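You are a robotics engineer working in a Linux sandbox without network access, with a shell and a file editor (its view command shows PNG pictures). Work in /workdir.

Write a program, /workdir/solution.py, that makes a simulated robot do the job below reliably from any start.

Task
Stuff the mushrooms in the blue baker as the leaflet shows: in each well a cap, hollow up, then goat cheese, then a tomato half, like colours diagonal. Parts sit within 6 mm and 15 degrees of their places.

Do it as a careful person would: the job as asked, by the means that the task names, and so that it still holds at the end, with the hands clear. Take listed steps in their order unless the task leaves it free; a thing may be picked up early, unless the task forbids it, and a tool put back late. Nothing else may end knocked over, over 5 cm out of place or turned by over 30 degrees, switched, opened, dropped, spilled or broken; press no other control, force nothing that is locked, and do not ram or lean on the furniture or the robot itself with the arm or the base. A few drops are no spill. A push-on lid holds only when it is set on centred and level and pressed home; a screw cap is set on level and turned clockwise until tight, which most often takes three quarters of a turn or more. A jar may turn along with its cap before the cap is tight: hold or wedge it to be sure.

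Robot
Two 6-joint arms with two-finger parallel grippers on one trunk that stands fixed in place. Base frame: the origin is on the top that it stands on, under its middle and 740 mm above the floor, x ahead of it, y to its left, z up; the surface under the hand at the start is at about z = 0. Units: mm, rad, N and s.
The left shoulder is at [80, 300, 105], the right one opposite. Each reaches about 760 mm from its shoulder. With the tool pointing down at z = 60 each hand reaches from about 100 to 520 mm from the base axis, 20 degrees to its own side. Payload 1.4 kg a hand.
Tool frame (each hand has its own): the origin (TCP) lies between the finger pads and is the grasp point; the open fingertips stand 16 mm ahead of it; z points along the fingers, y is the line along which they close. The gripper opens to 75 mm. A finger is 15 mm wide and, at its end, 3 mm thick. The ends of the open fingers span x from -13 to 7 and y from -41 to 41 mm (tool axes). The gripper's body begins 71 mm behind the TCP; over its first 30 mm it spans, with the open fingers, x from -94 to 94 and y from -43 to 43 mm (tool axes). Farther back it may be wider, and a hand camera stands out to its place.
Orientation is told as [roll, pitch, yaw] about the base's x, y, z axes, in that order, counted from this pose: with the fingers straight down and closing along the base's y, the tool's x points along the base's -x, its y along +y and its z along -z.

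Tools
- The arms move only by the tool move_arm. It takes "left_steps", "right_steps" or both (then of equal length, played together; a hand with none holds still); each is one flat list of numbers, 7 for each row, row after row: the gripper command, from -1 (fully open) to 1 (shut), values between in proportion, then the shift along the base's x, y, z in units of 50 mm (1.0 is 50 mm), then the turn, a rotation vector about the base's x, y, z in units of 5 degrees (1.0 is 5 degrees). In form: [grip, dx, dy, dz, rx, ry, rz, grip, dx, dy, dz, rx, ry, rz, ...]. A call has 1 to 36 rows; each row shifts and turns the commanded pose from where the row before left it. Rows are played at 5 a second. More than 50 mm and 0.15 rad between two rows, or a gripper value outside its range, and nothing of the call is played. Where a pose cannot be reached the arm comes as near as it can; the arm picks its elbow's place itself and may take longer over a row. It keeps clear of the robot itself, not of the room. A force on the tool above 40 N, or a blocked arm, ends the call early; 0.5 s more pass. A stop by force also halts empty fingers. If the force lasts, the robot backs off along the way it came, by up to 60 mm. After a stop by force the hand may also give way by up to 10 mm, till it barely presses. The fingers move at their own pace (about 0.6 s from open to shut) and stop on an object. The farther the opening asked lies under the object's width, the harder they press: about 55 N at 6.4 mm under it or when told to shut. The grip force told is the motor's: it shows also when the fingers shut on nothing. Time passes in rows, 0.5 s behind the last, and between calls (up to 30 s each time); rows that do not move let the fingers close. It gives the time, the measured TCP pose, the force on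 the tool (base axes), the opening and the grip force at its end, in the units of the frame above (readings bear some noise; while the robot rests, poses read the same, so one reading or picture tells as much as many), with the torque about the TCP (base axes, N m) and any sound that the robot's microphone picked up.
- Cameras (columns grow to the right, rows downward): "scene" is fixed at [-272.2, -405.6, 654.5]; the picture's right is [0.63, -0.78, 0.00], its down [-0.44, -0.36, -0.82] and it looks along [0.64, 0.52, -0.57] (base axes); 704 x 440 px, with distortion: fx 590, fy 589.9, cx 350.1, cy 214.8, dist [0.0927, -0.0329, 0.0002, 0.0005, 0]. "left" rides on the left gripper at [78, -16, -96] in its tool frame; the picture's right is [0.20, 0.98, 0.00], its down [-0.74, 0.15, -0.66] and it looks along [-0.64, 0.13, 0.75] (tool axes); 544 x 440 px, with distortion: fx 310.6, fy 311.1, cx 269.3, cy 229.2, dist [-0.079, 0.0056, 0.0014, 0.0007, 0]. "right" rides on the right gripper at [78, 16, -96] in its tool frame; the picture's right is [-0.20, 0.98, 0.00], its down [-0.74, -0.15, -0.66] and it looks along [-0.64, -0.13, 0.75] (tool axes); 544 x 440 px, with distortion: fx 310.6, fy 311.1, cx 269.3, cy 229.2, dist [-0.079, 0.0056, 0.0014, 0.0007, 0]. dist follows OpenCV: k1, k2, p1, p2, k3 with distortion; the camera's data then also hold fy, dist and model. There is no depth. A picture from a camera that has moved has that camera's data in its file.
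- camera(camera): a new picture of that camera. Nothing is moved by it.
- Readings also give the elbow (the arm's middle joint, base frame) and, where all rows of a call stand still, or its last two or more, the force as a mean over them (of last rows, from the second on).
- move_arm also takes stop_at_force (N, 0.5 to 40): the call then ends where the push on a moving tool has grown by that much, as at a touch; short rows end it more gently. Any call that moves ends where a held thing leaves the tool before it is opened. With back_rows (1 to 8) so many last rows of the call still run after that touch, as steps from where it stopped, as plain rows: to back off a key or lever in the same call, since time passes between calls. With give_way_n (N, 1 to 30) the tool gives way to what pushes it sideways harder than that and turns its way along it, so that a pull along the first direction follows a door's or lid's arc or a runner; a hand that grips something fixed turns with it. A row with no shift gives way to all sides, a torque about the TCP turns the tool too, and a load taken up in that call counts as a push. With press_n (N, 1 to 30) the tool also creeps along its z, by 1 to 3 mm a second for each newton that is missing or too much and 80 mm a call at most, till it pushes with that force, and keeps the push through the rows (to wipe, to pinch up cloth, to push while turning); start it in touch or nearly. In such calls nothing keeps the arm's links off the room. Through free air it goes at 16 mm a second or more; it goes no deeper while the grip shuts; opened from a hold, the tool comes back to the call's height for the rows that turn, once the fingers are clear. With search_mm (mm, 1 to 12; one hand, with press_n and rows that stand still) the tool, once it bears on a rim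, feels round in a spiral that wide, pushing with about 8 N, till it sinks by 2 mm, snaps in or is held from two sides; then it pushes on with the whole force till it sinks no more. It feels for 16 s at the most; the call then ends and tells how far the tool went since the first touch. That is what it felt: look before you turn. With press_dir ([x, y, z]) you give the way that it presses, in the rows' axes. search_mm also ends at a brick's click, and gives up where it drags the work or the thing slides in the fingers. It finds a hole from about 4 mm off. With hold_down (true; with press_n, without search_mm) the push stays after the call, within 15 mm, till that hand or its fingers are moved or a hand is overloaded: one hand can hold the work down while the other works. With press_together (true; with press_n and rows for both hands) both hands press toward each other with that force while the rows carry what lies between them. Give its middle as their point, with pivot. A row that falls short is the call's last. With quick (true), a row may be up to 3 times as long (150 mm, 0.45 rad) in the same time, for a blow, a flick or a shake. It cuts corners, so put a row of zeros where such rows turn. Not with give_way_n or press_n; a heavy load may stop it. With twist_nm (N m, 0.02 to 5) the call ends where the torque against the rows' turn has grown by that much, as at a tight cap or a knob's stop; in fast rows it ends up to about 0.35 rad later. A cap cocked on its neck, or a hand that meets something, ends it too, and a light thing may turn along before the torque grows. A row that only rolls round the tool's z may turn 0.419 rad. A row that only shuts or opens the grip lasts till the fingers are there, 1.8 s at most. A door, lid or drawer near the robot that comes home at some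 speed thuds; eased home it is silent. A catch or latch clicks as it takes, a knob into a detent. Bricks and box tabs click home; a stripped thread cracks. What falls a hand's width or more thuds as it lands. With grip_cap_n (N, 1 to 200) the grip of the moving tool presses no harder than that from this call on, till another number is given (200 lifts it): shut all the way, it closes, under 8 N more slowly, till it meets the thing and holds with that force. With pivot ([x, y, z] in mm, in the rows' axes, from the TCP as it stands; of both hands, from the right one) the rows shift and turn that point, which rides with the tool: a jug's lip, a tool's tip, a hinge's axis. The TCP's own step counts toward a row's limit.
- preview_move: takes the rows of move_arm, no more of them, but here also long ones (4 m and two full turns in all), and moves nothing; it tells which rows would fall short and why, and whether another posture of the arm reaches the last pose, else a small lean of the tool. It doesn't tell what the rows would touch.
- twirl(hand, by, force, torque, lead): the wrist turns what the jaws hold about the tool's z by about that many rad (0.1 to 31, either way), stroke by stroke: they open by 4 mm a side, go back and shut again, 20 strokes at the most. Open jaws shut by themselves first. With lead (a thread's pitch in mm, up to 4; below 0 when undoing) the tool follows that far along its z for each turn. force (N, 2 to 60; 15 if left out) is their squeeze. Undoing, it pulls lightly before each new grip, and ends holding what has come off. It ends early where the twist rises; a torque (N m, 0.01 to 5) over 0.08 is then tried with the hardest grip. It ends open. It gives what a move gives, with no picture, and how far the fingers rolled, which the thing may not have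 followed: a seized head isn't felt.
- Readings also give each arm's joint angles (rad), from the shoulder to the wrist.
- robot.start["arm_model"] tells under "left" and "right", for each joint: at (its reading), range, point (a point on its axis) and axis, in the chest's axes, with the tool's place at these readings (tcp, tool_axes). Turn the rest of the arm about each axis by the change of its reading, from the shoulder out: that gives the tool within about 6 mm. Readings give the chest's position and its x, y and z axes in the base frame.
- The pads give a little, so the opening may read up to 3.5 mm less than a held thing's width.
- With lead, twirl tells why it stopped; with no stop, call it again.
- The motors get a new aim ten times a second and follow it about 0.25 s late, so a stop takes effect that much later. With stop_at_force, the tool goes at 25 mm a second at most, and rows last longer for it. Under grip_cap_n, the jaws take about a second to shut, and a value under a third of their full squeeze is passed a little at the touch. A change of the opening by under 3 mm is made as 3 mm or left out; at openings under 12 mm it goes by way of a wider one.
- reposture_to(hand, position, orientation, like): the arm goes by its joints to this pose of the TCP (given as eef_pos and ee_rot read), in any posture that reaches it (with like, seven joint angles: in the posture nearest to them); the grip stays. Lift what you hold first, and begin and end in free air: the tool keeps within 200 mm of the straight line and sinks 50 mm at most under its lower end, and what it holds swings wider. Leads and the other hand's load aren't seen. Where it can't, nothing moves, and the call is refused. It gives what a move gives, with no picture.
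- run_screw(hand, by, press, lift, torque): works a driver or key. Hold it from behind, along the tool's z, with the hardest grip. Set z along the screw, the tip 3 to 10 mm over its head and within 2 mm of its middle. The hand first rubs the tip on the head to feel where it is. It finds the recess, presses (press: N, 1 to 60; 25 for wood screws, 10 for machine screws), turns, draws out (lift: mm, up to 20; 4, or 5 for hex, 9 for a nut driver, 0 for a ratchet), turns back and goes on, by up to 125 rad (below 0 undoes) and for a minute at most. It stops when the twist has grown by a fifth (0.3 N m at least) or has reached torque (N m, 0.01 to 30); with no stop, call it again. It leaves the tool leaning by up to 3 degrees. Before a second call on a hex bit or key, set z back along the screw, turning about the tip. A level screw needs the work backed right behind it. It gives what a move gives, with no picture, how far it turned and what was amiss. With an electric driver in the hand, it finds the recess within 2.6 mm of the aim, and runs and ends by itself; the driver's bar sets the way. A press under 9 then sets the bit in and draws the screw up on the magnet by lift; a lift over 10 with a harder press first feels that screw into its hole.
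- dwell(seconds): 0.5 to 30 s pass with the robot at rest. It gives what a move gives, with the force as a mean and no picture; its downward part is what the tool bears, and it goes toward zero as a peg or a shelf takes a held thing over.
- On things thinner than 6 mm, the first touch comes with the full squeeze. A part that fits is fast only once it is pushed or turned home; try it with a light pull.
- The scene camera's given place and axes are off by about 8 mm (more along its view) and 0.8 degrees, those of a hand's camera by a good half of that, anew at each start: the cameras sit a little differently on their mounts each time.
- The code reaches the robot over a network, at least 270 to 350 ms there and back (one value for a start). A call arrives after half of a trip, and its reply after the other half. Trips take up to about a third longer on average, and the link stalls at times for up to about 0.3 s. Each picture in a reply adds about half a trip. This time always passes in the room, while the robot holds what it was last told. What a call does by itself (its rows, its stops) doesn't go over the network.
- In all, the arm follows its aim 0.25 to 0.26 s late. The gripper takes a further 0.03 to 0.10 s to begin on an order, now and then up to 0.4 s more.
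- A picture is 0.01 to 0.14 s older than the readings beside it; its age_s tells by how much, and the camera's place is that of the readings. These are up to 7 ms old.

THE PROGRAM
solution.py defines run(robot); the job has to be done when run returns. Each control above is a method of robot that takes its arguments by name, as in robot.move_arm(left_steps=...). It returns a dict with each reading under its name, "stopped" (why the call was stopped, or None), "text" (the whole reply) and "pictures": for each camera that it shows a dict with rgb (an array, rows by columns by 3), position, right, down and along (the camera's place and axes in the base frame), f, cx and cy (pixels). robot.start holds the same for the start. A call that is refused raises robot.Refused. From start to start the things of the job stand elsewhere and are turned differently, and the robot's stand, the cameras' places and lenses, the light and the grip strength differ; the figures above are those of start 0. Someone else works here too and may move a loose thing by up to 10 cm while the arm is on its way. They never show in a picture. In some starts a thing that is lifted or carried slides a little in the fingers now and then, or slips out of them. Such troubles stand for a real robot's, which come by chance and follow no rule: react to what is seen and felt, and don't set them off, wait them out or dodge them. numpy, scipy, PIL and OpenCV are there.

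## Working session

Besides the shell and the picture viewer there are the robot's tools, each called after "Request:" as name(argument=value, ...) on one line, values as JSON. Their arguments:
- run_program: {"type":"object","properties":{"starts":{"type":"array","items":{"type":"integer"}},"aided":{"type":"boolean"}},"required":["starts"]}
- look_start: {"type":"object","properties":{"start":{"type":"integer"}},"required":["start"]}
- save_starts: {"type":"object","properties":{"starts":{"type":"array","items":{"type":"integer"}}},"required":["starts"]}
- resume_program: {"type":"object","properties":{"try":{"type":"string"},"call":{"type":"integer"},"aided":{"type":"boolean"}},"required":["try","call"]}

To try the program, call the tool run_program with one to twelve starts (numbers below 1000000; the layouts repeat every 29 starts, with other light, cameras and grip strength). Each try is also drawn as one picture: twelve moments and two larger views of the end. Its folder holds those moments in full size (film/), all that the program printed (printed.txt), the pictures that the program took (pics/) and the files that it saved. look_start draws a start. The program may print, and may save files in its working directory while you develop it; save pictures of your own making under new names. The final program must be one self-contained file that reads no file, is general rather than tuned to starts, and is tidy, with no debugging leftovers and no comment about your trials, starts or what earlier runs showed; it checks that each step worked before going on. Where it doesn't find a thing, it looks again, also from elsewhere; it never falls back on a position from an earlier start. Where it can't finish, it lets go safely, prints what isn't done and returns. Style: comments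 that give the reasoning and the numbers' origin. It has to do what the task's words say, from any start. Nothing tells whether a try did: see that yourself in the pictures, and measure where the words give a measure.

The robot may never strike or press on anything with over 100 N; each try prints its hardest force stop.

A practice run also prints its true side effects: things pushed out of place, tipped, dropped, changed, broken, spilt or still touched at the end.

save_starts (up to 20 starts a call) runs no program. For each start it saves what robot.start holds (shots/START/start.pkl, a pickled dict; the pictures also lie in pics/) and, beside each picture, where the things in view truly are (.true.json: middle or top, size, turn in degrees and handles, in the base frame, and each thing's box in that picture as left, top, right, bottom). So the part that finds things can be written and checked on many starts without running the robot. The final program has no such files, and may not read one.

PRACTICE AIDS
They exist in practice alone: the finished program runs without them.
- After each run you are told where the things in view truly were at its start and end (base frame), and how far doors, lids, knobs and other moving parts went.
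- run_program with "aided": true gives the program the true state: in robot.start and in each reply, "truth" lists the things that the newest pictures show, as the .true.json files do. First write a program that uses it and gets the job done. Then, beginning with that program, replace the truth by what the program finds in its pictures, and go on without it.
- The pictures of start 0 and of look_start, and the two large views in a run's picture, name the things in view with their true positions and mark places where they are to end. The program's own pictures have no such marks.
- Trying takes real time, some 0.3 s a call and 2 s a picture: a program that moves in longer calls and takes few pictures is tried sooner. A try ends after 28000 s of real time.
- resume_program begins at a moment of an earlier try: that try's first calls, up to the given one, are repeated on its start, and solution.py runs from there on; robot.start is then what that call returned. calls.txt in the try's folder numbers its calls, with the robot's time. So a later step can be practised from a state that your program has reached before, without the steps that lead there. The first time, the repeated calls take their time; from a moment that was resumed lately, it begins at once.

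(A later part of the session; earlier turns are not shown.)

```bash
cd /workdir; ls; wc -l src/*.py; cat src/70_job.py
```

```text
pics
runs
shots
solution.py
src
src_ctx4
src_ctx5
src_ctx6
src_ctx7a
src_ctx8a
start0
work
   22 src/00_head.py
   81 src/10_geometry.py
  138 src/20_view.py
  191 src/30_arm.py
  175 src/40_baker.py
  115 src/50_parts.py
  221 src/55_find.py
  126 src/60_room.py
  221 src/62_table.py
  542 src/70_job.py
 1832 total
# ---------------------------------------------------------------- the job

def survey_posture(swivel, near, side):
    """A posture with the camera about 380 mm up, looking steeply down to one side of the arm."""
    return np.array([np.radians(swivel), *((-0.3, 2.0, 1.45) if near else (0.2, 1.46, 1.39)),
                     -0.5 * side, 1.15 * side])


# Together these views cover all of the table that the hands reach.
SURVEY = {"left": [survey_posture(*each) for each in (
              (0, False, -1), (5, True, -1), (-10, True, -1), (-35, True, -1),
              (-50, False, 1), (-30, False, 1), (-15, False, 1), (10, True, 1))],
          "right": [survey_posture(*each) for each in (
              (-5, True, -1), (10, False, -1), (50, False, -1), (40, False, 1), (15, False, 1))]}
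# Drawn in and turned outward, an arm is out of the other's way.
PARKED = {"left": np.array([0.3, -0.15, 1.85, 1.35, 0, 0]),
          "right": np.array([-0.3, -0.15, 1.85, 1.35, 0, 0])}
YAWS = turn(2, np.radians(np.arange(0, 360, 7.5)))
ATTITUDES = np.array([yaw @ turn(1, pitch) @ turn(0, roll) @ TOOL_DOWN for yaw in YAWS[::2]
                      for pitch in np.radians([-30, -15, 0, 15, 30]) for roll in np.radians([-25, 0, 25])])
# How the tool may lean on a part (pitch and roll). With a roll the pads meet it off square,
# which friction still holds; that is kept for parts that are hemmed in.
SQUARE_HOLDS = np.radians([(pitch, 0) for pitch in np.arange(-60, 61, 7.5)])
ALL_HOLDS = np.radians([(pitch, roll) for pitch in range(-72, 73, 4) for roll in range(-20, 21, 10)])
# A part on its side is taken round its waist (pitch and spin) or, if hemmed in, by its ends.
SIDE_HOLDS = np.radians([(way * pitch, 90 * (pitch == 90)) for way in (-1, 1) for pitch in range(42, 91, 6)])
# How a part may lean as it is let go on the way. Short of TIPPED it drops level, which
# rights it; one held by its ends stays on its side, but then lies in the open.
TIPPINGS = np.radians([0, -13, 13, -26, 26, -37, 37, -46, 46, -90, 90])
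SEARCH_POINTS = np.array([[x, y, 10.0] for x in (110, 280, 450) for y in range(-260, 650, 150)])

HOVER = 50.0            # the hand looks at a part from this far back along its fingers
# The mm between each pad and a part. Under a grip limit the jaws close in steps of 3 mm, and
# the one that meets the part is made in full: from 14.2 mm too wide it presses 0.8 mm in.
PICK_PLAY, RELEASE_PLAY = 7.1, 4.0
DETOUR = 8.0            # the cost of putting a part down on the way and taking it anew
# The task allows 6 mm and 15 degrees; the rest is left for what the pictures are off.
ALLOWED_MISS, ALLOWED_LEAN = 4.2, 10.0
BAKER_SPREAD = [4, 4, 3, 0.02, 0.02, 0.02]      # how far a view may have it off, in mm and rad
MOST_SETBACKS, MOST_IN_A_ROW = 60, 14


class Job:
    def __init__(self, robot):
        self.robot, self.arms = robot, [Arm(robot, "left"), Arm(robot, "right")]
        self.table = Table()
        self.setbacks = 0
        self.in_a_row = self.detours = 0        # tries, and stops on the way, since a part was last placed
        self.unchecked = False      # whether the baker is due to be looked over
        self.chance = np.random.default_rng(0)

    # ---- getting about

    def other(self, arm):
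        return self.arms[arm is self.arms[0]]

    def space(self, arm):
        other = self.other(arm)
        return Space(arm, other, other.joints, self.table.heights())

    def whim(self, shape):
        """Chance costs that grow with each setback, so that the next try is made another way."""
        return self.chance.random(shape) * min(self.in_a_row, 4)

    def go_to_best(self, arm, poses, cost, next_poses=None):
        """Go to the cheapest of some poses to which there is a free way, and tell which it is.

        Where each has a pose that is to follow, the robot has to allow that one too.
        """
        space = self.space(arm)
        for best in np.argsort(cost)[:min(25, np.isfinite(cost).sum())]:
            path = space.route(poses[best])
            if path is not None and (next_poses is None
                                     or arm.is_allowed([*path[2::3], arm.joints_for(next_poses[best])])):
                arm.follow(path, 30.0 if arm.load else 45.0)
                return best
        raise Setback("no free way")

    def take_posture(self, arm, joints):
        self.go_to_best(arm, [arm.true_pose(joints)], [0])

    def park(self, arm):
        if abs(arm.joints - PARKED[arm.side]).max() > 0.1:
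            self.take_posture(arm, PARKED[arm.side])

    def look_at(self, arm, target, distances, slant=0, penalty=lambda joints: 0):
        """Take the camera to where it has a point in plain sight, some degrees off the plumb line."""
        self.park(self.other(arm))
        if arm.load is None:
            arm.opening = FULL_OPENING
        mount = arm.mount()
        aim = unit(mount[:3, :3] @ [0, -0.33, 1])       # the picture's free part, over the fingertips
        poses = np.concatenate([shift(target) @ ATTITUDES @ shift(-mount[:3, 3] - aim * distance)
                                for distance in distances])
        joints = arm.joints_for(poses)
        off = np.degrees(np.arccos(-(poses[:, :3, :3] @ aim)[:, 2])) - slant
        cost = (self.space(arm).cost(poses, arm.width, CRUISE + 15, arm.load) + (off / (25 - slant / 2)) ** 2
                + 0.3 * abs(joints - arm.joints).max(1) + penalty(joints) + self.whim(len(poses)))
        if arm.load is not None:
            cost += (lean(poses @ arm.load.pose) / 12) ** 2
        self.go_to_best(arm, poses, cost)
        return arm.look()

    # ---- getting to know the table

    def sweep(self, arm):
        """The survey views of one arm."""
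        self.park(self.other(arm))
        views = []
        for joints in SURVEY[arm.side]:
            self.take_posture(arm, joints + [self.whim(1)[0] * -0.05 * arm.sign, 0, 0, 0, 0, 0])
            views.append(arm.look())
        return views

    def sightings(self, arm, views):
        """The baker in these views and in four more, taken with the wrist held otherwise."""
        found = list(filter(None, map(find_baker, views)))
        if found and arm is self.arms[0]:
            self.table.baker = max(found, key=lambda each: len(each[1].points))[0]
        if self.table.baker is None:
            raise Setback("the baker isn't to be seen")
        seen = [edges.view.joints for _, edges in found]

        def sameness(joints):
            return sum(3 * np.exp(-(((joints - old) / [0.5, 0.5, 0.5, 0.5, 0.5, 1.2]) ** 2).sum(1))
                       for old in seen)

        for _ in range(4):
            view = self.look_at(arm, self.table.baker[:3, 3], (210, 260, 330, 420), penalty=sameness)
            seen.append(view.joints)
            found += filter(None, [find_baker(view)])
        return found

    def get_bearings(self):
        views, fingers, sightings = [], [], []
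        for arm in self.arms:
            own = self.sweep(arm)
            fingers.append(find_fingers(own))
            sightings += self.sightings(arm, own)
            views += own
        self.table.baker, misfits = calibrate(fingers, sightings)
        if np.percentile(misfits, 85) > 2.5:
            raise Setback("the views of the baker don't agree")
        self.table.survey(views + [edges.view for _, edges in sightings if edges.view not in views])
        self.take_in(views)
        return True

    def take_in(self, views):
        found = [each for view in views for each in find_parts(view, self.table.as_loose)]
        return self.table.note(part for part, _ in sorted(found, key=lambda each: -each[1]))

    def search(self, kinds):
        """Look over the whole table for a missing part."""
        start = self.arms[0].pose[:3, 3]
        for point in sorted(SEARCH_POINTS, key=lambda point: norm(point - start)):
            arm = self.arms[int(point[1] < 0)]
            try:
                fresh = self.take_in([self.look_at(arm, point, (300, 360, 430))])
            except Setback:
                continue
            if any(part.kind in kinds for part in fresh):
                return
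        raise Setback("no more of " + " or ".join(sorted(kinds)) + " is to be seen")

    def baker_in(self, view):
        """The baker's pose as this view has it, which is what counts for a hand close by."""
        table, load = self.table, view.arm.load
        hiding = [part.hull for part in table.loose] + ([load.within(view.tool).hull] if load else [])
        found = fit_baker(view, table.baker, BAKER_SPREAD, hiding, table.filling)
        if found is None:
            self.find_baker_anew(view.arm)
            raise Setback("the baker wasn't seen where it stood")
        if apart(found[0], table.baker) > 7:        # more than the arms are ever off
            table.move_baker(found[0])
        return found[0]

    def find_baker_anew(self, arm):
        table = self.table
        self.withdraw(arm)
        view = self.look_at(arm, table.baker[:3, 3], (330, 400))
        hiding = [arm.load.within(view.tool).hull] if arm.load else []
        found = find_baker(view, hiding, table.filling, table.baker)
        if found is not None:
            table.move_baker(found[0])
        self.take_in([view])

    # ---- choosing how to take a part and put it down

    def awkwardness(self, arm, part, tools):
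        """The cost of each of some tool poses at a part, the ways there and away included."""
        other, opening = self.other(arm), part.shape.opening(PICK_PLAY)
        space = Space(arm, other, PARKED[other.side], self.table.heights(without=[part.pose]))
        # A part that seems a little under or over its ground shows what the arm is off there.
        sunk = self.table.support(part.lowest[None])[0] - part.lowest[2]
        poses = shift([0, 0, 1.5 + (min(sunk, 5) if sunk > -5.5 else 0)]) @ tools.reshape(-1, 4, 4)
        # What the camera is off in depth matters the less, the more steeply it looks.
        cost = space.cost(poses, opening, -10) + (lean(poses) / 25) ** 2 + (arm.slant(poses, part.middle) / 30) ** 2
        for away in (poses @ shift([0, 0, -HOVER]), shift([0, 0, 25]) @ poses):
            cost += 0.3 * space.cost(away, opening, -10)
        return cost.reshape(tools.shape[:-2])

    def open_wells(self, part):
        """The wells that can take this part now."""
        table = self.table
        return [well for well in table.next_wells
                if table.place_of(well).kind == part.kind and table.is_sound(well)
                and not any(table.covers(each, well) for each in table.loose if each is not part)]

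    def goals(self, part):
        """Where a part can go next, each with its well (None for a stop on the way)."""
        table = self.table
        return ([(table.place_of(well).within(table.baker), well) for well in self.open_wells(part)]
                + [(spot, None) for spot in table.free_spots(part.kind)[:2]])

    def put_downs(self, arm, holds, goal, well, yaws):
        """For each tool pose on a part, the tool poses that put it on a goal, and their costs."""
        tilts = TIPPINGS if well is None else np.zeros(1)
        tipped = turn(1, tilts)
        tipped[:, 2, 3] = -carry(tipped, goal.shape.hull)[..., 2].min(1)
        # The part is round, so the pads may be taken to close along its y or, where
        # they have it by its ends, the tool's x to lie that way.
        across = np.where(abs(holds[:, 2:3, 1]) < 0.7, holds[:, :2, 1], holds[:, :2, 0])
        holds = turn(2, np.arctan2(*across.T)) @ holds
        tools = goal.pose @ yaws @ (tipped @ holds[:, None])[:, :, None]
        cost = self.awkwardness(arm, goal, tools) + (tilts[:, None] / 0.2) ** 2
        if well is None:
            cost += DETOUR * (1 + self.detours)
        else:       # a flatter view loses sight of the baker behind the stacks
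            cost[arm.slant(tools, goal.middle) > 50] = np.inf
        return tools.reshape(len(holds), -1, 4, 4), cost.reshape(len(holds), -1)

    def grasps(self, arm, part, holds, costs):
        """Tool poses for taking a part with these holds from any side, and their costs."""
        tools = part.pose @ YAWS @ holds[:, None]
        return tools.reshape(-1, 4, 4), (self.awkwardness(arm, part, tools) + costs[:, None]).ravel()

    def plan(self, part, angles):
        """The better arm for a part, its holds and what each costs till the part is put down; or None."""
        hold = part.shape.hold
        if lean(part.pose) > TIPPED:
            hold, angles = part.shape.side_hold, SIDE_HOLDS
        holds = np.array([hold(*each) for each in angles])
        leaning, best = ((angles / [0.5, 0.2]) ** 2).sum(1), (np.inf, None)
        for arm in self.arms:
            taking = self.grasps(arm, part, holds, leaning)[1].reshape(len(holds), -1).min(1)
            if np.isfinite(taking.min()):
                onward = np.min([self.put_downs(arm, holds, *goal, YAWS[::4])[1].min(1)
                                 for goal in self.goals(part)] + [taking + np.inf], 0)
                cost = (taking + onward).min() + self.whim(1)[0]
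                if cost < best[0]:
                    best = (cost, (arm, holds, leaning + onward))
        return best[1]

    def choose(self):
        """The next part to take, and the plan for it."""
        table, wells = self.table, self.table.next_wells
        kinds = {table.place_of(well).kind for well in wells}
        if not any(part.kind in kinds for part in table.loose):
            self.search(kinds)
        # What is in the way of a well goes first, which makes room there.
        in_the_way = [part for part in table.loose if any(table.covers(part, well) for well in wells)]
        wanted = sorted({*in_the_way, *(part for part in table.loose if part.kind in kinds)},
                        key=lambda part: (part not in in_the_way, part.doubts, apart(part.pose, table.baker)))
        for angles in (SQUARE_HOLDS, ALL_HOLDS):
            for part in wanted:
                plan = self.plan(part, angles)
                if plan is not None:
                    return part, *plan
        # They may not lie quite as it seemed.
        for part in wanted:
            self.examine(self.arms[int(part.middle[1] < 0)], part)
        raise Setback("no hand can get at the parts")

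    # ---- taking a part and putting it down

    def withdraw(self, arm):
        """Lift the fingers out of whatever they are among, then back them away."""
        if arm.pose[2, 3] < 90:
            arm.slide(shift([0, 0, 15]) @ arm.pose, stride=5.0)
            arm.slide(arm.pose @ shift([0, 0, 15 - HOVER]), stride=10.0)

    def see_again(self, view, part, spread):
        """A loose part as this view has it."""
        table = self.table
        seen = refit_part(view, table.rested(part), spread)
        if seen is None:
            part.doubts += 1
            table.loose = [each for each in table.loose if each.doubts < 2]
            raise Setback(f"the {part.kind} wasn't seen where it lay")
        table.loose = [each for each in table.loose if each is not part]
        return table.note([seen.level() if lean(seen.pose) < LEVEL else seen])[0]

    def examine(self, arm, part):
        """Look at a part from above. Gives it as seen, or None if it sits right in a well."""
        table = self.table
        view = self.look_at(arm, part.middle, (200, 250, 320), slant=22)       # so that a tilt shows
        for well in table.next_wells:
            place = table.place_of(well).within(table.baker)
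            if part.kind == place.kind and part.overlaps(place) and lean(part.pose) < TIPPED:
                if self.accept(view, self.baker_in(view), well):
                    return None
        found = [each for each in self.take_in([view]) if each.kind == part.kind and each.overlaps(part)]
        return self.see_again(view, found[0] if found else part, FROM_AFAR)

    def accept(self, view, baker, well, leeway=1.0):
        """If the next part sits right in a well, count it as placed."""
        table = self.table
        place, stack = table.place_of(well), table.stacks[well]

        def seated(guess, hiding=()):
            """A part near a guess, both in the baker's axes."""
            seen = refit_part(view, guess.within(baker), SEATED, guess.shape.surround, hiding)
            # Its edges alone might be those of the layer under it, so its colour has to show too,
            # though half of it may stand against a glare on the baker.
            tint, least = tints(view, guess.kind), min(0.8 * LEAST_CONTRAST[guess.kind], 0.5)
            if seen is not None and stands_out(view, seen, tint, view.clear(hiding)) > least:
                return seen.within(inv(baker))
            return None

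        part = seated(place)
        if part is None or lean(part.pose) > ALLOWED_LEAN * leeway:
            return False
        if stack:       # the cap still shows all round, and may have been nudged
            cap = seated(stack[0], [each.within(baker).hull for each in stack[1:] + [part]])
            stack[0] = stack[0].under(cap or stack[0])
        part = place.under(part)
        miss = max(apart(part.pose, each.pose) for each in [place] + stack[-1:])
        if miss > ALLOWED_MISS * leeway or not table.is_sound(well):
            return False
        table.loose = [each for each in table.loose
                       if not (each.kind == part.kind and each.overlaps(part.within(baker)))]
        stack.append(part)
        return True

    def pick(self, part, arm, holds, costs):
        """Take a part up, unless it turns out to sit right in its well already."""
        part = self.examine(arm, part)
        if part is None:
            return
        arm.set_opening(part.shape.opening(PICK_PLAY), grip_cap_n=200)      # exact only without a limit
        # A second choice is made from close by, where the part's tilt shows best.
        for stay in (0.3, 4.0):
            tools, cost = self.grasps(arm, part, holds, costs)
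            hovers = tools @ shift([0, 0, -HOVER])
            cost += stay * abs(arm.joints_for(hovers) - arm.joints).max(1)
            cost += self.whim(len(cost)) * (stay < 1)
            grasp = tools[self.go_to_best(arm, hovers, cost, tools)]
            before, part = part, self.see_again(arm.look(), part, CLOSE_BY)
            grasp = shift(part.middle - before.middle) @ grasp
            if lean(inv(before.pose) @ part.pose) < 5:
                break
        arm.slide(grasp @ shift([0, 0, -12]), stride=10.0)
        arm.slide(grasp @ shift([0, 0, -1.5]), stride=4.0)
        before, part = part, self.see_again(arm.look(), part, AT_HAND)
        grasp = shift(part.middle - before.middle) @ grasp
        if norm(arm.settle(grasp)) > 5:
            raise Setback(f"the fingers don't get round the {part.kind}")
        # So gentle a grip stalls if the fingertips drag on the ground; they are then raised a little.
        for _ in range(3):
            arm.shut(part.shape.force)
            if arm.gap < 2 * part.shape.radius + 1.5:
                break
            arm.slide(shift([0, 0, 2]) @ arm.pose)
        held = part.within(inv(arm.pose))
        arm.load = held.within(shift([0, -held.middle[1], 0]))      # the fingers centre it
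        self.table.loose.remove(part)
        self.check_grip(arm)
        self.withdraw(arm)
        self.check_grip(arm)

    def check_grip(self, arm):
        # Pads and part both give, by up to 7 mm together; empty fingers shut all the way.
        if not -12 < arm.gap - np.ptp(arm.load.hull[:, 1]) < 4:
            raise Setback(f"the {arm.load.kind} isn't in the fingers")

    def look_at_load(self, arm):
        """A view from the carrying hand, which also tells how the part sits in the fingers by now."""
        self.check_grip(arm)
        view = arm.look()
        seen = refit_part(view, arm.load.within(view.tool), HELD)
        if seen is not None:
            arm.load = seen.within(inv(view.tool))
        return view

    def aim(self, view, goal, well):
        """Where the carried part's foot is to go, as this view has it."""
        if well is None:
            return goal.foot
        place, stack = self.table.place_of(well).foot, self.table.stacks[well]
        if stack:       # it has to be near its proper place, and also sit well on what is under it
            place[:2] = (place[:2] + stack[-1].foot[:2]) / 2
        return carry(self.baker_in(view), place[None])[0]

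    def carry_over(self, arm):
        """Take the load over a well or, if this hand can't as it holds it, over a free spot."""
        self.park(self.other(arm))
        for stay in (0.3, 4.0, 4.0):
            goals, hovers, costs = [], [], []
            for goal, well in self.goals(arm.load):
                tools, cost = self.put_downs(arm, inv(arm.load.pose)[None], goal, well, YAWS[::2])
                goals += [(goal, well)] * cost.size
                hovers += list(shift([0, 0, max(25, CRUISE - goal.foot[2])]) @ tools[0])
                costs += list(cost[0])
            if not goals:
                raise Setback(f"there is no room for the {arm.load.kind}")
            change = abs(arm.joints_for(np.array(hovers)) - arm.joints).max(1)
            best = self.go_to_best(arm, hovers, costs + stay * change + self.whim(len(costs)))
            before, view = arm.load, self.look_at_load(arm)
            if lean(inv(before.pose) @ arm.load.pose) < 6:      # else it has turned in the fingers
                break
        return view, *goals[best]

    def deliver(self, arm):
        """Put the carried part down and, if that is in a well, check how it sits."""
        view, goal, well = self.carry_over(arm)
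        place = self.aim(view, goal, well)

        def over(height):
            """The tool's pose with the part this far over its place; the fingertips stay clear."""
            foot = arm.load.within(arm.pose).foot
            tips = carry(arm.pose, FINGERTIPS * [1, arm.gap / 2, 1])[:, 2].min()
            needed = (0 if well is None else goal.shape.surround) + 2.5 - (tips - foot[2])
            return shift(place + [0, 0, height + max(needed, 0)] - foot) @ arm.pose

        # It is centred first above the rim that it sinks into, then just over its seat. The
        # joints' play swallows a part of each small step, so each is checked in a picture.
        high = goal.shape.surround + 6
        arm.slide(over(high + 3), stride=8.0)
        arm.settle(over(high))
        place = self.aim(self.look_at_load(arm), goal, well)
        arm.settle(over(high))
        arm.slide(over(5), stride=8.0)
        for _ in range(3):
            arm.settle(over(2.5))
            place = self.aim(self.look_at_load(arm), goal, well)
            if well is None or apart(over(0), arm.pose) < 1.2:
                break
        arm.slide(over(0), stride=2.0)
        part = self.release(arm)
        self.in_a_row += 1
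        if well is None:
            self.detours += 1
        elif self.examine(arm, part) is None:
            self.in_a_row = self.detours = 0
        else:
            raise Setback(f"the {part.kind} sits askew")

    def release(self, arm):
        """Let the load go and back away. Gives the part as it should lie then."""
        part, arm.load = arm.load.within(arm.pose), None
        if lean(part.pose) < TIPPED:
            part = Part(part.kind, shift(part.foot))
        self.table.let_go += self.table.note([part])
        arm.set_opening(part.shape.opening(RELEASE_PLAY))
        self.withdraw(arm)
        return part

    # ---- the whole job

    def inspect(self):
        """Look over the top of each stack; what is amiss counts as loose again."""
        table, arm = self.table, self.arms[0]
        view = self.look_at(arm, table.baker[:3, 3], (260, 320))
        baker = self.baker_in(view)
        self.take_in([view])
        for well, stack in enumerate(table.stacks):
            if stack and not any(map(stack[-1].within(baker).overlaps, table.loose)):
                table.loose.append(stack.pop().within(baker))
                # It has passed once, from closer by, so only a clear change counts.
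                self.accept(view, baker, well, leeway=1.25)
        self.unchecked = False

    def recover(self, setback):
        print("Setback:", setback)
        self.setbacks, self.in_a_row, self.unchecked = self.setbacks + 1, self.in_a_row + 1, True
        for arm in self.arms:
            if arm.load is not None:
                arm.read(self.robot.dwell(seconds=1))       # for fingers that lost it to close
                try:
                    self.check_grip(arm)
                except Setback:
                    # It lies somewhere below, and is looked for there.
                    below = arm.load.within(arm.pose).foot
                    below[2] = self.table.heights()[cells(below)]
                    self.table.let_go.append(Part(arm.load.kind, shift(below)))
                    self.table.loose.append(self.table.let_go[-1])
                    arm.set_opening(arm.load.shape.opening(PICK_PLAY))
                    arm.load = None
            self.withdraw(arm)

    def persist(self, step):
        """Repeat a step until it says that it is done; False if the setbacks get too many."""
        trouble = None
        while self.setbacks < MOST_SETBACKS and self.in_a_row < MOST_IN_A_ROW:
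            try:
                if trouble is not None:
                    trouble, setback = None, trouble
                    self.recover(setback)
                if step():
                    return True
            except (Setback, self.robot.Refused) as setback:
                trouble = setback
        return False

    def work(self):
        """One step of the job. True once all wells are full and have been checked."""
        carrying, layer = [arm for arm in self.arms if arm.load], self.table.layer
        if carrying:
            self.deliver(carrying[0])
            self.unchecked |= not all(map(self.table.is_sound, range(len(WELLS))))
        elif self.unchecked:
            self.inspect()
        elif layer < LAYERS:
            self.pick(*self.choose())
        else:
            return True
        self.unchecked |= self.table.layer > layer
        return False

    def stand_back(self):
        """Empty the hands and draw them in. If a part can't be put anywhere else, it is set down below."""
        for arm in self.arms:
            if arm.load is not None and self.setbacks < 3:
                self.deliver(arm)
            if arm.load is not None:
                foot = arm.load.within(arm.pose).foot
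                arm.slide(shift([0, 0, self.table.heights()[cells(foot)] + 2 - foot[2]]) @ arm.pose, stride=5.0)
                self.release(arm)
            arm.opening = FULL_OPENING
            self.park(arm)
        return True


def run(robot):
    job = Job(robot)
    done = job.persist(job.get_bearings) and job.persist(job.work)
    job.setbacks = job.in_a_row = 0
    job.persist(job.stand_back)
    if done:
        print("All four mushrooms are stuffed.")
    else:
        print("Not done. Layers in the four wells:", [len(stack) for stack in job.table.stacks])
```

```bash
cd /workdir; cat src/00_head.py src/10_geometry.py src/20_view.py src/30_arm.py
```

```text
"""Stuff four mushrooms in the blue baker: a cap, a goat cheese and a tomato half in each well.

The leaflet has all four caps go in first, then the cheeses, then the tomato halves, red
on one diagonal and yellow on the other. The program goes about it like this:

1. Both hands look over the table. The readings are off by millimetres and degrees, so the
   baker, whose shape is known, serves as a ruler to find each arm's errors.
2. The same views give a height map of the table and the places of the parts.
3. For each part, an arm and a hold are chosen that suit both its place and its well.
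   Where none does, the part is put down on the way and taken anew.
4. The hand's camera guides the last millimetres. It sees the fingers, the part and the
   baker in one picture, so most of what the arm is still off cancels out.
5. Each part is looked at once it is let go, and the baker after each layer. Whatever has
   slipped, been moved or sits askew is looked for and taken again.

Lengths are in mm and angles in rad, unless degrees are named.
"""
import cv2
import numpy as np
from numpy.linalg import inv, norm
from scipy.ndimage import uniform_filter
from scipy.spatial.transform import Rotation
# ---------------------------------------------------------------- geometry
# Poses are 4 x 4 matrices, and most helpers also take whole arrays of them.

def turn(axis, angle):
    """The turn by an angle about the x, y or z axis (0, 1 or 2)."""
    angle = np.asarray(angle, float)
    i, j = (axis + 1) % 3, (axis + 2) % 3
    pose = np.tile(np.eye(4), angle.shape + (1, 1))
    pose[..., i, i] = pose[..., j, j] = np.cos(angle)
    pose[..., j, i], pose[..., i, j] = np.sin(angle), -np.sin(angle)
    return pose


def shift(vector):
    """The pose that only shifts."""
    vector = np.asarray(vector, float)
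    pose = np.tile(np.eye(4), vector.shape[:-1] + (1, 1))
    pose[..., :3, 3] = vector
    return pose


def nudge(six):
    """The pose made of a shift and a rotation vector."""
    pose = shift(six[:3])
    pose[:3, :3] = cv2.Rodrigues(np.array(six[3:], float))[0]
    return pose


def carry(pose, points):
    """Points given in a pose's own axes, in the axes round it."""
    return points @ np.swapaxes(pose[..., :3, :3], -1, -2) + pose[..., None, :3, 3]


def unit(vectors):
    """Vectors scaled to length 1."""
    return vectors / np.maximum(norm(vectors, axis=-1, keepdims=True), 1e-9)


def circle(count):
    """Unit vectors evenly round the z axis."""
    angle = np.arange(count) * 2 * np.pi / count
    return np.stack([np.cos(angle), np.sin(angle), 0 * angle], -1)


def lean(pose):
    """The angle between a pose's z axis and the plumb line, in degrees."""
    return np.degrees(np.arccos(np.clip(abs(pose[..., 2, 2]), 0, 1)))


def laid_flat(pose):
    """The level pose on the table that has the same place and heading."""
    return shift([*pose[:2, 3], 0]) @ turn(2, np.arctan2(pose[1, 0], pose[0, 0]))


def apart(a, b):
    """The distance between two poses as seen from above."""
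    return norm(a[..., :2, 3] - b[..., :2, 3], axis=-1)


def to_segment(points, a, b):
    """The distance of points from the line between a and b."""
    along = np.clip(((points - a) * (b - a)).sum(-1) / ((b - a) ** 2).sum(-1), 0, 1)
    return norm(points - a - along[..., None] * (b - a), axis=-1)


def refine(misfit, x, spread, noise, rounds=4):
    """Least squares that ignores outliers, for unknowns expected within `spread` of zero.

    Misfits well over `noise` lose their say (Cauchy weights). Neighbouring edge
    points share their errors, so each counts as a fifth of a measurement.
    """
    spread = np.asarray(spread, float)
    for _ in range(rounds):
        now = misfit(x)
        slope = np.stack([(misfit(x + 1e-3 * step) - now) / 1e-3 for step in np.diag(spread)])
        weighted = slope * 0.2 / (noise ** 2 + now ** 2)
        x = x - spread * np.linalg.solve(weighted @ slope.T + np.eye(len(x)),
                                         weighted @ now + x / spread)
    return x


# ---------------------------------------------------------------- pictures

# A finger's outline as its hand's camera sees it (tool axes, y from the pad's face):
# down the back edge, across the tip and up the outer front edge, which has a kink.
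FINGER_OUTLINE = np.array([[-42.6, 0.6, -31.9], [-4.2, -1.1, 12.3], [7.3, -0.8, 13.8],
                           [8.1, 1.8, 13.9], [8.7, 6.3, -13.7], [7.1, 37.3, -84.6]])
BODY_ROW = 335          # the gripper's body fills the picture from about here down
FAINTEST_EDGE = 0.025   # a change of 2.5 % a pixel stands just clear of the grain


def finger_outline(gap, side):
    """That outline for the finger on one side (1 or -1) of an opening."""
    return (FINGER_OUTLINE + [0, gap / 2, 0]) * [1, side, 1]


def told_pose(picture):
    """Where the robot believes the camera to be."""
    pose = shift(picture["position"])
    axes = np.transpose([picture["right"], picture["down"], picture["along"]])
    pose[:3, :3] = Rotation.from_matrix(axes).as_matrix()
    return pose


class View:
    """A picture of a hand's camera, with the arm's posture when it was taken."""

    def __init__(self, arm, picture):
        self.arm, self.rgb, self.gap = arm, picture["rgb"], arm.gap
        self.soft = cv2.GaussianBlur(self.rgb.astype(np.float32), (0, 0), 0.8)
        # In log colours a shadow is a mere offset; the 8 calms the grain in the dark.
        self.logs = np.log(self.soft + 8)
        self.focal = np.array([picture["f"], picture["fy"]])
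        self.centre = np.array([picture["cx"], picture["cy"]])
        self.dist = np.array(picture["dist"], float)
        self.joints = arm.joints

    @property
    def tool(self):
        """The tool's pose then, by what is known of the arm's errors now."""
        return self.arm.true_pose(self.joints)

    @property
    def camera(self):
        return self.tool @ self.arm.mount()

    @property
    def eye(self):
        return self.camera[:3, 3]

    @property
    def wood(self):
        """The log colour of the table, the warmest thing that fills much of any view."""
        colours = self.logs[self.clear() > 0][::7]
        warmth = colours[:, 0] - colours[:, 2]
        return np.median(colours[warmth >= np.percentile(warmth, 70)], 0)

    def project(self, points, camera=None):
        """Pixels of points; what lies far outside the lens's field stays outside the picture."""
        camera = self.camera if camera is None else camera
        local = (points - camera[:3, 3]) @ camera[:3, :3]
        depth = np.maximum(local[..., 2:], 0.4 * norm(local, axis=-1, keepdims=True))
        xy = local[..., :2] / depth
        k1, k2, p1, p2, k3 = self.dist
        r2 = np.minimum((xy ** 2).sum(-1, keepdims=True), 1.8)      # 1.8 is just past the corners
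        bent = xy * (1 + r2 * (k1 + r2 * (k2 + r2 * k3)) + 2 * xy @ [[p2], [p1]]) + r2 * [p2, p1]
        return bent * self.focal + self.centre

    def clear(self, things=()):
        """1 where the picture shows the room, 0 where the hand or these point sets hide it."""
        mask = np.ones(self.rgb.shape[:2], np.uint8)
        for side in (-1, 1):
            pixels = self.project(finger_outline(self.gap, side), self.arm.mount())
            down = [[pixels[-1, 0], len(mask)], [pixels[0, 0], len(mask)]]
            cv2.fillPoly(mask, [np.vstack([pixels, down]).round().astype(np.int32)], 0)
        mask[BODY_ROW:] = 0
        for points in things:
            cv2.fillConvexPoly(mask, cv2.convexHull(self.project(points).astype(np.int32)), 0)
        return cv2.erode(mask, np.ones((5, 5)))

    def from_above(self, image, xs, ys, z):
        """An image laid out on the level z (rows along x), and where that is in sight."""
        x, y = np.meshgrid(xs, ys, indexing="ij")
        pixels = self.project(np.stack([x, y, np.full(x.shape, z)], -1))
        return sample(image, pixels), sample(self.clear(), pixels) > 0

    def across(self, points, tangents, camera=None):
        """Pixels of edge points, and the picture's directions square to the edge."""
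        pixels = self.project(points, camera)
        along = unit(self.project(points + 0.1 * tangents, camera) - pixels)
        return pixels, along[:, ::-1] * [-1, 1]


def sample(image, pixels):
    """An image's values at a 2D array of pixels; zero outside it."""
    return cv2.remap(image, np.ascontiguousarray(pixels, np.float32), None, cv2.INTER_LINEAR)


def disc(radius):
    """A round kernel for growing and shrinking masks."""
    return cv2.getStructuringElement(cv2.MORPH_ELLIPSE, (2 * round(radius) + 1,) * 2)


def scan_lines(pixels, normals, reach):
    """Short lines of pixels across an edge, in half-pixel steps, and these steps."""
    steps = np.arange(-reach - 1, reach + 1.1, 0.5)
    return pixels[:, None] + normals[:, None] * steps[:, None], steps


def blur_at(reach):
    """How many pixels an edge may be off when it is sought this far: half a pixel at best."""
    return max(0.5, reach / 5)


def peaks(values, steps):
    """For each row: where it peaks (by a parabola through its best three), and how high."""
    best = values[:, 1:-1].argmax(1) + 1
    before, top, after = (values[np.arange(len(best)), best + k] for k in (-1, 0, 1))
    fine = (before - after) / np.minimum(before - 2 * top + after, -1e-9)
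    return steps[best] + 0.25 * np.clip(fine, -2, 2), top


def rise(values):
    """The slope along scan lines, per pixel."""
    return cv2.GaussianBlur(np.gradient(values, 0.5, axis=1), (5, 1), 1)


class Edges:
    """Points of a model, each with the place and direction of the edge found for it."""

    def __init__(self, view, points, pixels, normals):
        self.view, self.points, self.pixels, self.normals = view, points, pixels, normals

    def misfit(self, pose, camera):
        """By how many pixels each point misses its edge, with the model at this pose."""
        seen = self.view.project(carry(pose, self.points), camera)
        return ((seen - self.pixels) * self.normals).sum(1)


# ---------------------------------------------------------------- the arms

# The arm's build, from robot.start["arm_model"]. Its joints are: swivel, shoulder,
# elbow, wrist pitch (these three in one upright plane), wrist swing and roll.
SHOULDER_OUT, SHOULDER_UP = 20.0, 105.0
UPPER_ARM, FOREARM, FOREARM_BEND, WRIST_LINK = 264.0, 252.24, 0.2402, 74.0
WRIST_TO_TCP = np.array([44.0, 0.0, 166.3])
# Its ranges, but the swivel is kept from facing backward and the elbow 0.2 rad short of straight.
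JOINTS_LOW = np.array([-2.0, -1.536, 0.44, -1.536, -1.536, -2.059])
JOINTS_HIGH = np.array([2.0, 2.059, 3.054, 1.536, 1.536, 2.059])
TOOL_DOWN = np.diag([-1.0, 1.0, -1.0, 1.0])
FULL_OPENING = 75.0

# What makes the readings wrong: the six joints' zeros, the TCP's place at rest, the hand's
# seat on the wrist and the camera's seat on the hand. Their usual sizes follow the robot's
# data: fingertips some mm and 2 to 6 degrees off, a hand's camera 4.5 mm and half a degree.
ZEROS, ARM_SHIFT, HAND_SHIFT = slice(0, 6), slice(6, 9), slice(9, 12)
CAMERA_SHIFT, CAMERA_TURN = slice(12, 15), slice(15, 18)
ERROR_SPREAD = np.repeat([0.01, 0.04, 3.0, 2.5, 4.5, 0.008], 3)


class Setback(Exception):
    """A step did not work out; the job looks at the table and tries again."""


class Arm:
    """One arm. Joint angles are as read; poses are true ones, as far as `error` is known."""

    def __init__(self, robot, side):
        self.robot, self.side = robot, side
        self.sign = 1 if side == "left" else -1
        self.foot = np.array([60.0, 300.0 * self.sign, 0.0])
        self.read(robot.start)
        self.told_mount = inv(self.read_pose) @ told_pose(robot.start["pictures"][side])
        self.rest = self.joints
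        self.error = np.zeros(len(ERROR_SPREAD))
        self.opening = FULL_OPENING     # as ordered
        self.load = None                # the part in the fingers, with its pose in tool axes

    def read(self, reply):
        """Take in the readings of a reply."""
        pose = shift(reply[self.side + "_eef_pos"])
        pose[:3, :3] = Rotation.from_euler("xyz", reply[self.side + "_ee_rot"]).as_matrix()
        self.read_pose, self.gap = pose @ TOOL_DOWN, reply[self.side + "_finger_gap"]

    @property
    def width(self):
        """The widest that the fingers stand during the next move."""
        return max(self.gap, self.opening)

    @property
    def joints(self):
        return self.inverse(self.read_pose)

    @property
    def pose(self):
        return self.true_pose(self.joints)

    def links(self, joints):
        """The poses of the shoulder, the elbow, the wrist's two joints and the tool."""
        swivel, lift, bend, pitch, swing, roll = np.moveaxis(joints, -1, 0)
        shoulder = shift(self.foot) @ turn(2, swivel) @ shift([SHOULDER_OUT, 0, SHOULDER_UP])
        elbow = shoulder @ turn(1, lift) @ shift([0, 0, UPPER_ARM])
        wrist = elbow @ turn(1, bend - FOREARM_BEND) @ shift([0, 0, FOREARM])
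        hand = wrist @ turn(1, pitch + FOREARM_BEND - np.pi) @ shift([0, 0, -WRIST_LINK])
        tool = hand @ turn(0, swing) @ turn(2, roll) @ TOOL_DOWN @ shift(WRIST_TO_TCP)
        return shoulder, elbow, wrist, hand, tool

    def inverse(self, pose):
        """The joint angles for a pose; beyond the arm's reach the elbow comes out straight."""
        x, y, z = np.moveaxis((pose @ shift(-WRIST_TO_TCP))[..., :3, 3] - self.foot, -1, 0)
        swivel = np.arctan2(y, x)
        m = turn(2, -swivel) @ pose @ TOOL_DOWN
        pitch = np.arctan2(m[..., 0, 2], m[..., 2, 2])
        swing = -np.arcsin(np.clip(m[..., 1, 2], -1, 1))
        roll = np.arctan2(m[..., 1, 0], m[..., 1, 1])
        out = np.hypot(x, y) + WRIST_LINK * np.sin(pitch) - SHOULDER_OUT
        up = z + WRIST_LINK * np.cos(pitch) - SHOULDER_UP
        cosine = (out ** 2 + up ** 2 - UPPER_ARM ** 2 - FOREARM ** 2) / (2 * UPPER_ARM * FOREARM)
        bend = np.arccos(np.clip(cosine, -1, 1))
        lift = np.arctan2(out, up) - np.arctan2(FOREARM * np.sin(bend),
                                                UPPER_ARM + FOREARM * np.cos(bend))
        bend = bend + FOREARM_BEND
        return np.stack([swivel, lift, bend, pitch + np.pi - lift - bend, swing, roll], -1)

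    def arm_shift(self, error):
        """The readings are nearly right at rest, whatever the zeros; this shift makes them so."""
        read, true = self.links(np.array([self.rest, self.rest + error[ZEROS]]))[-1]
        return error[ARM_SHIFT] + (read - true @ shift(error[HAND_SHIFT]))[:3, 3]

    def true_pose(self, joints, error=None):
        """Where the tool truly is when the joints read like this."""
        error = self.error if error is None else error
        tool = self.links(joints + error[ZEROS])[-1]
        return shift(self.arm_shift(error)) @ tool @ shift(error[HAND_SHIFT])

    def joints_for(self, pose):
        """How the joints have to read for the tool to be truly at a pose."""
        tool = shift(-self.arm_shift(self.error)) @ pose @ shift(-self.error[HAND_SHIFT])
        return self.inverse(tool) - self.error[ZEROS]

    def mount(self, error=None):
        """The camera's true pose in tool axes."""
        error = self.error if error is None else error
        return shift(error[CAMERA_SHIFT]) @ self.told_mount @ nudge([0, 0, 0, *error[CAMERA_TURN]])

    def slant(self, poses, point):
        """By how many degrees off the plumb line the camera sees a point from these tool poses."""
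        return np.degrees(np.arccos(unit((poses @ self.mount())[..., :3, 3] - point)[..., 2]))

    def joint_room(self, joints):
        """How far the nearest joint is from its end, by the reading or in truth."""
        both = np.stack([joints, joints + self.error[ZEROS]])
        return np.minimum(both - JOINTS_LOW, JOINTS_HIGH - both).min((0, -1))

    def rows(self, path):
        """Rows that lead from the measured pose through these joint angles.

        Counting from the measured pose makes each call take out the lag left by the last.
        """
        poses = np.concatenate([[self.read_pose], self.links(np.array(path))[-1]])
        turns = Rotation.from_matrix((poses[1:] @ inv(poses[:-1]))[:, :3, :3]).as_rotvec()
        grip = np.full(len(turns), 1 - 2 * self.opening / FULL_OPENING)
        return np.c_[grip, np.diff(poses[:, :3, 3], axis=0) / 50, turns / np.radians(5)]

    def play(self, rows, **options):
        """Play rows, 36 to a call. A stop by force, a block or a slip is a setback."""
        for first in range(0, len(rows), 36):
            steps = {self.side + "_steps": rows[first:first + 36].ravel().tolist()}
            reply = self.robot.move_arm(**steps, **options)
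            self.read(reply)
            if reply["stopped"]:
                raise Setback(reply["stopped"])

    def follow(self, path, stride):
        """Play a densely sampled path in rows of `stride` mm at most (and 0.13 of 0.15 rad)."""
        path = np.vstack([self.joints, path])
        rows = self.rows(path[1:])
        size = np.maximum(norm(rows[:, 1:4], axis=1) * 50 / stride,
                          norm(rows[:, 4:], axis=1) * np.radians(5) / 0.13)
        done = np.r_[0, np.cumsum(size)]
        marks = np.linspace(0, done[-1], int(done[-1]) + 2)[1:]
        path = np.stack([np.interp(marks, done, angles) for angles in path.T], -1)
        self.play(self.rows(path))

    def slide(self, goal, stride=15.0):
        """Go a short way in a straight line."""
        start = self.pose
        twist = Rotation.from_matrix((inv(start) @ goal)[:3, :3]).as_rotvec()
        poses = [shift(t * (goal - start)[:3, 3]) @ start @ nudge([0, 0, 0, *(t * twist)])
                 for t in np.linspace(0, 1, 13)[1:]]
        self.follow(self.joints_for(np.array(poses)), stride)

    def settle(self, goal):
        """Friction leaves the tool a few mm off; some small steps more take that out.

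        Gives what is left. A step down that the tool doesn't follow adds to its push on
        whatever it may bear on, so such steps add up to 3 mm at most.
        """
        ordered = lowest = self.pose[2, 3]
        for _ in range(6):
            miss, lowest = (goal - self.pose)[:3, 3], min(lowest, self.pose[2, 3])
            down = np.clip(-miss[2], 0, 3 - np.clip(lowest - ordered, 0, 3))
            if norm(miss[:2]) < 0.8 and down < 0.8 and miss[2] < 1.2:       # the joints' play
                break
            ordered -= down
            self.slide(shift([0, 0, max(-miss[2], 0) - down]) @ goal)
        return (goal - self.pose)[:3, 3]

    def is_allowed(self, path):
        """Whether the robot's own guard against self-collision lets this path through."""
        steps = {self.side + "_steps": self.rows(path).ravel().tolist()}
        return f"{self.side} hand would fall short" not in self.robot.preview_move(**steps)["text"]

    def set_opening(self, opening, **options):
        """Move the fingers alone."""
        self.opening = opening
        self.play(np.array([[1 - 2 * opening / FULL_OPENING, 0, 0, 0, 0, 0, 0]]), **options)

    def shut(self, force):
        """Close on a part. A gentle grip takes up to two seconds, which are ten rows."""
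        self.opening = 0
        self.play(np.tile([1.0, 0, 0, 0, 0, 0, 0], (10, 1)), grip_cap_n=force)

    def look(self):
        """A new view from this hand's camera."""
        picture = self.robot.camera(camera=self.side)["pictures"][self.side]
        # The arm settles by up to 1 mm after a move's reading; the picture tells where to.
        self.read_pose = told_pose(picture) @ inv(self.told_mount)
        return View(self, picture)
```

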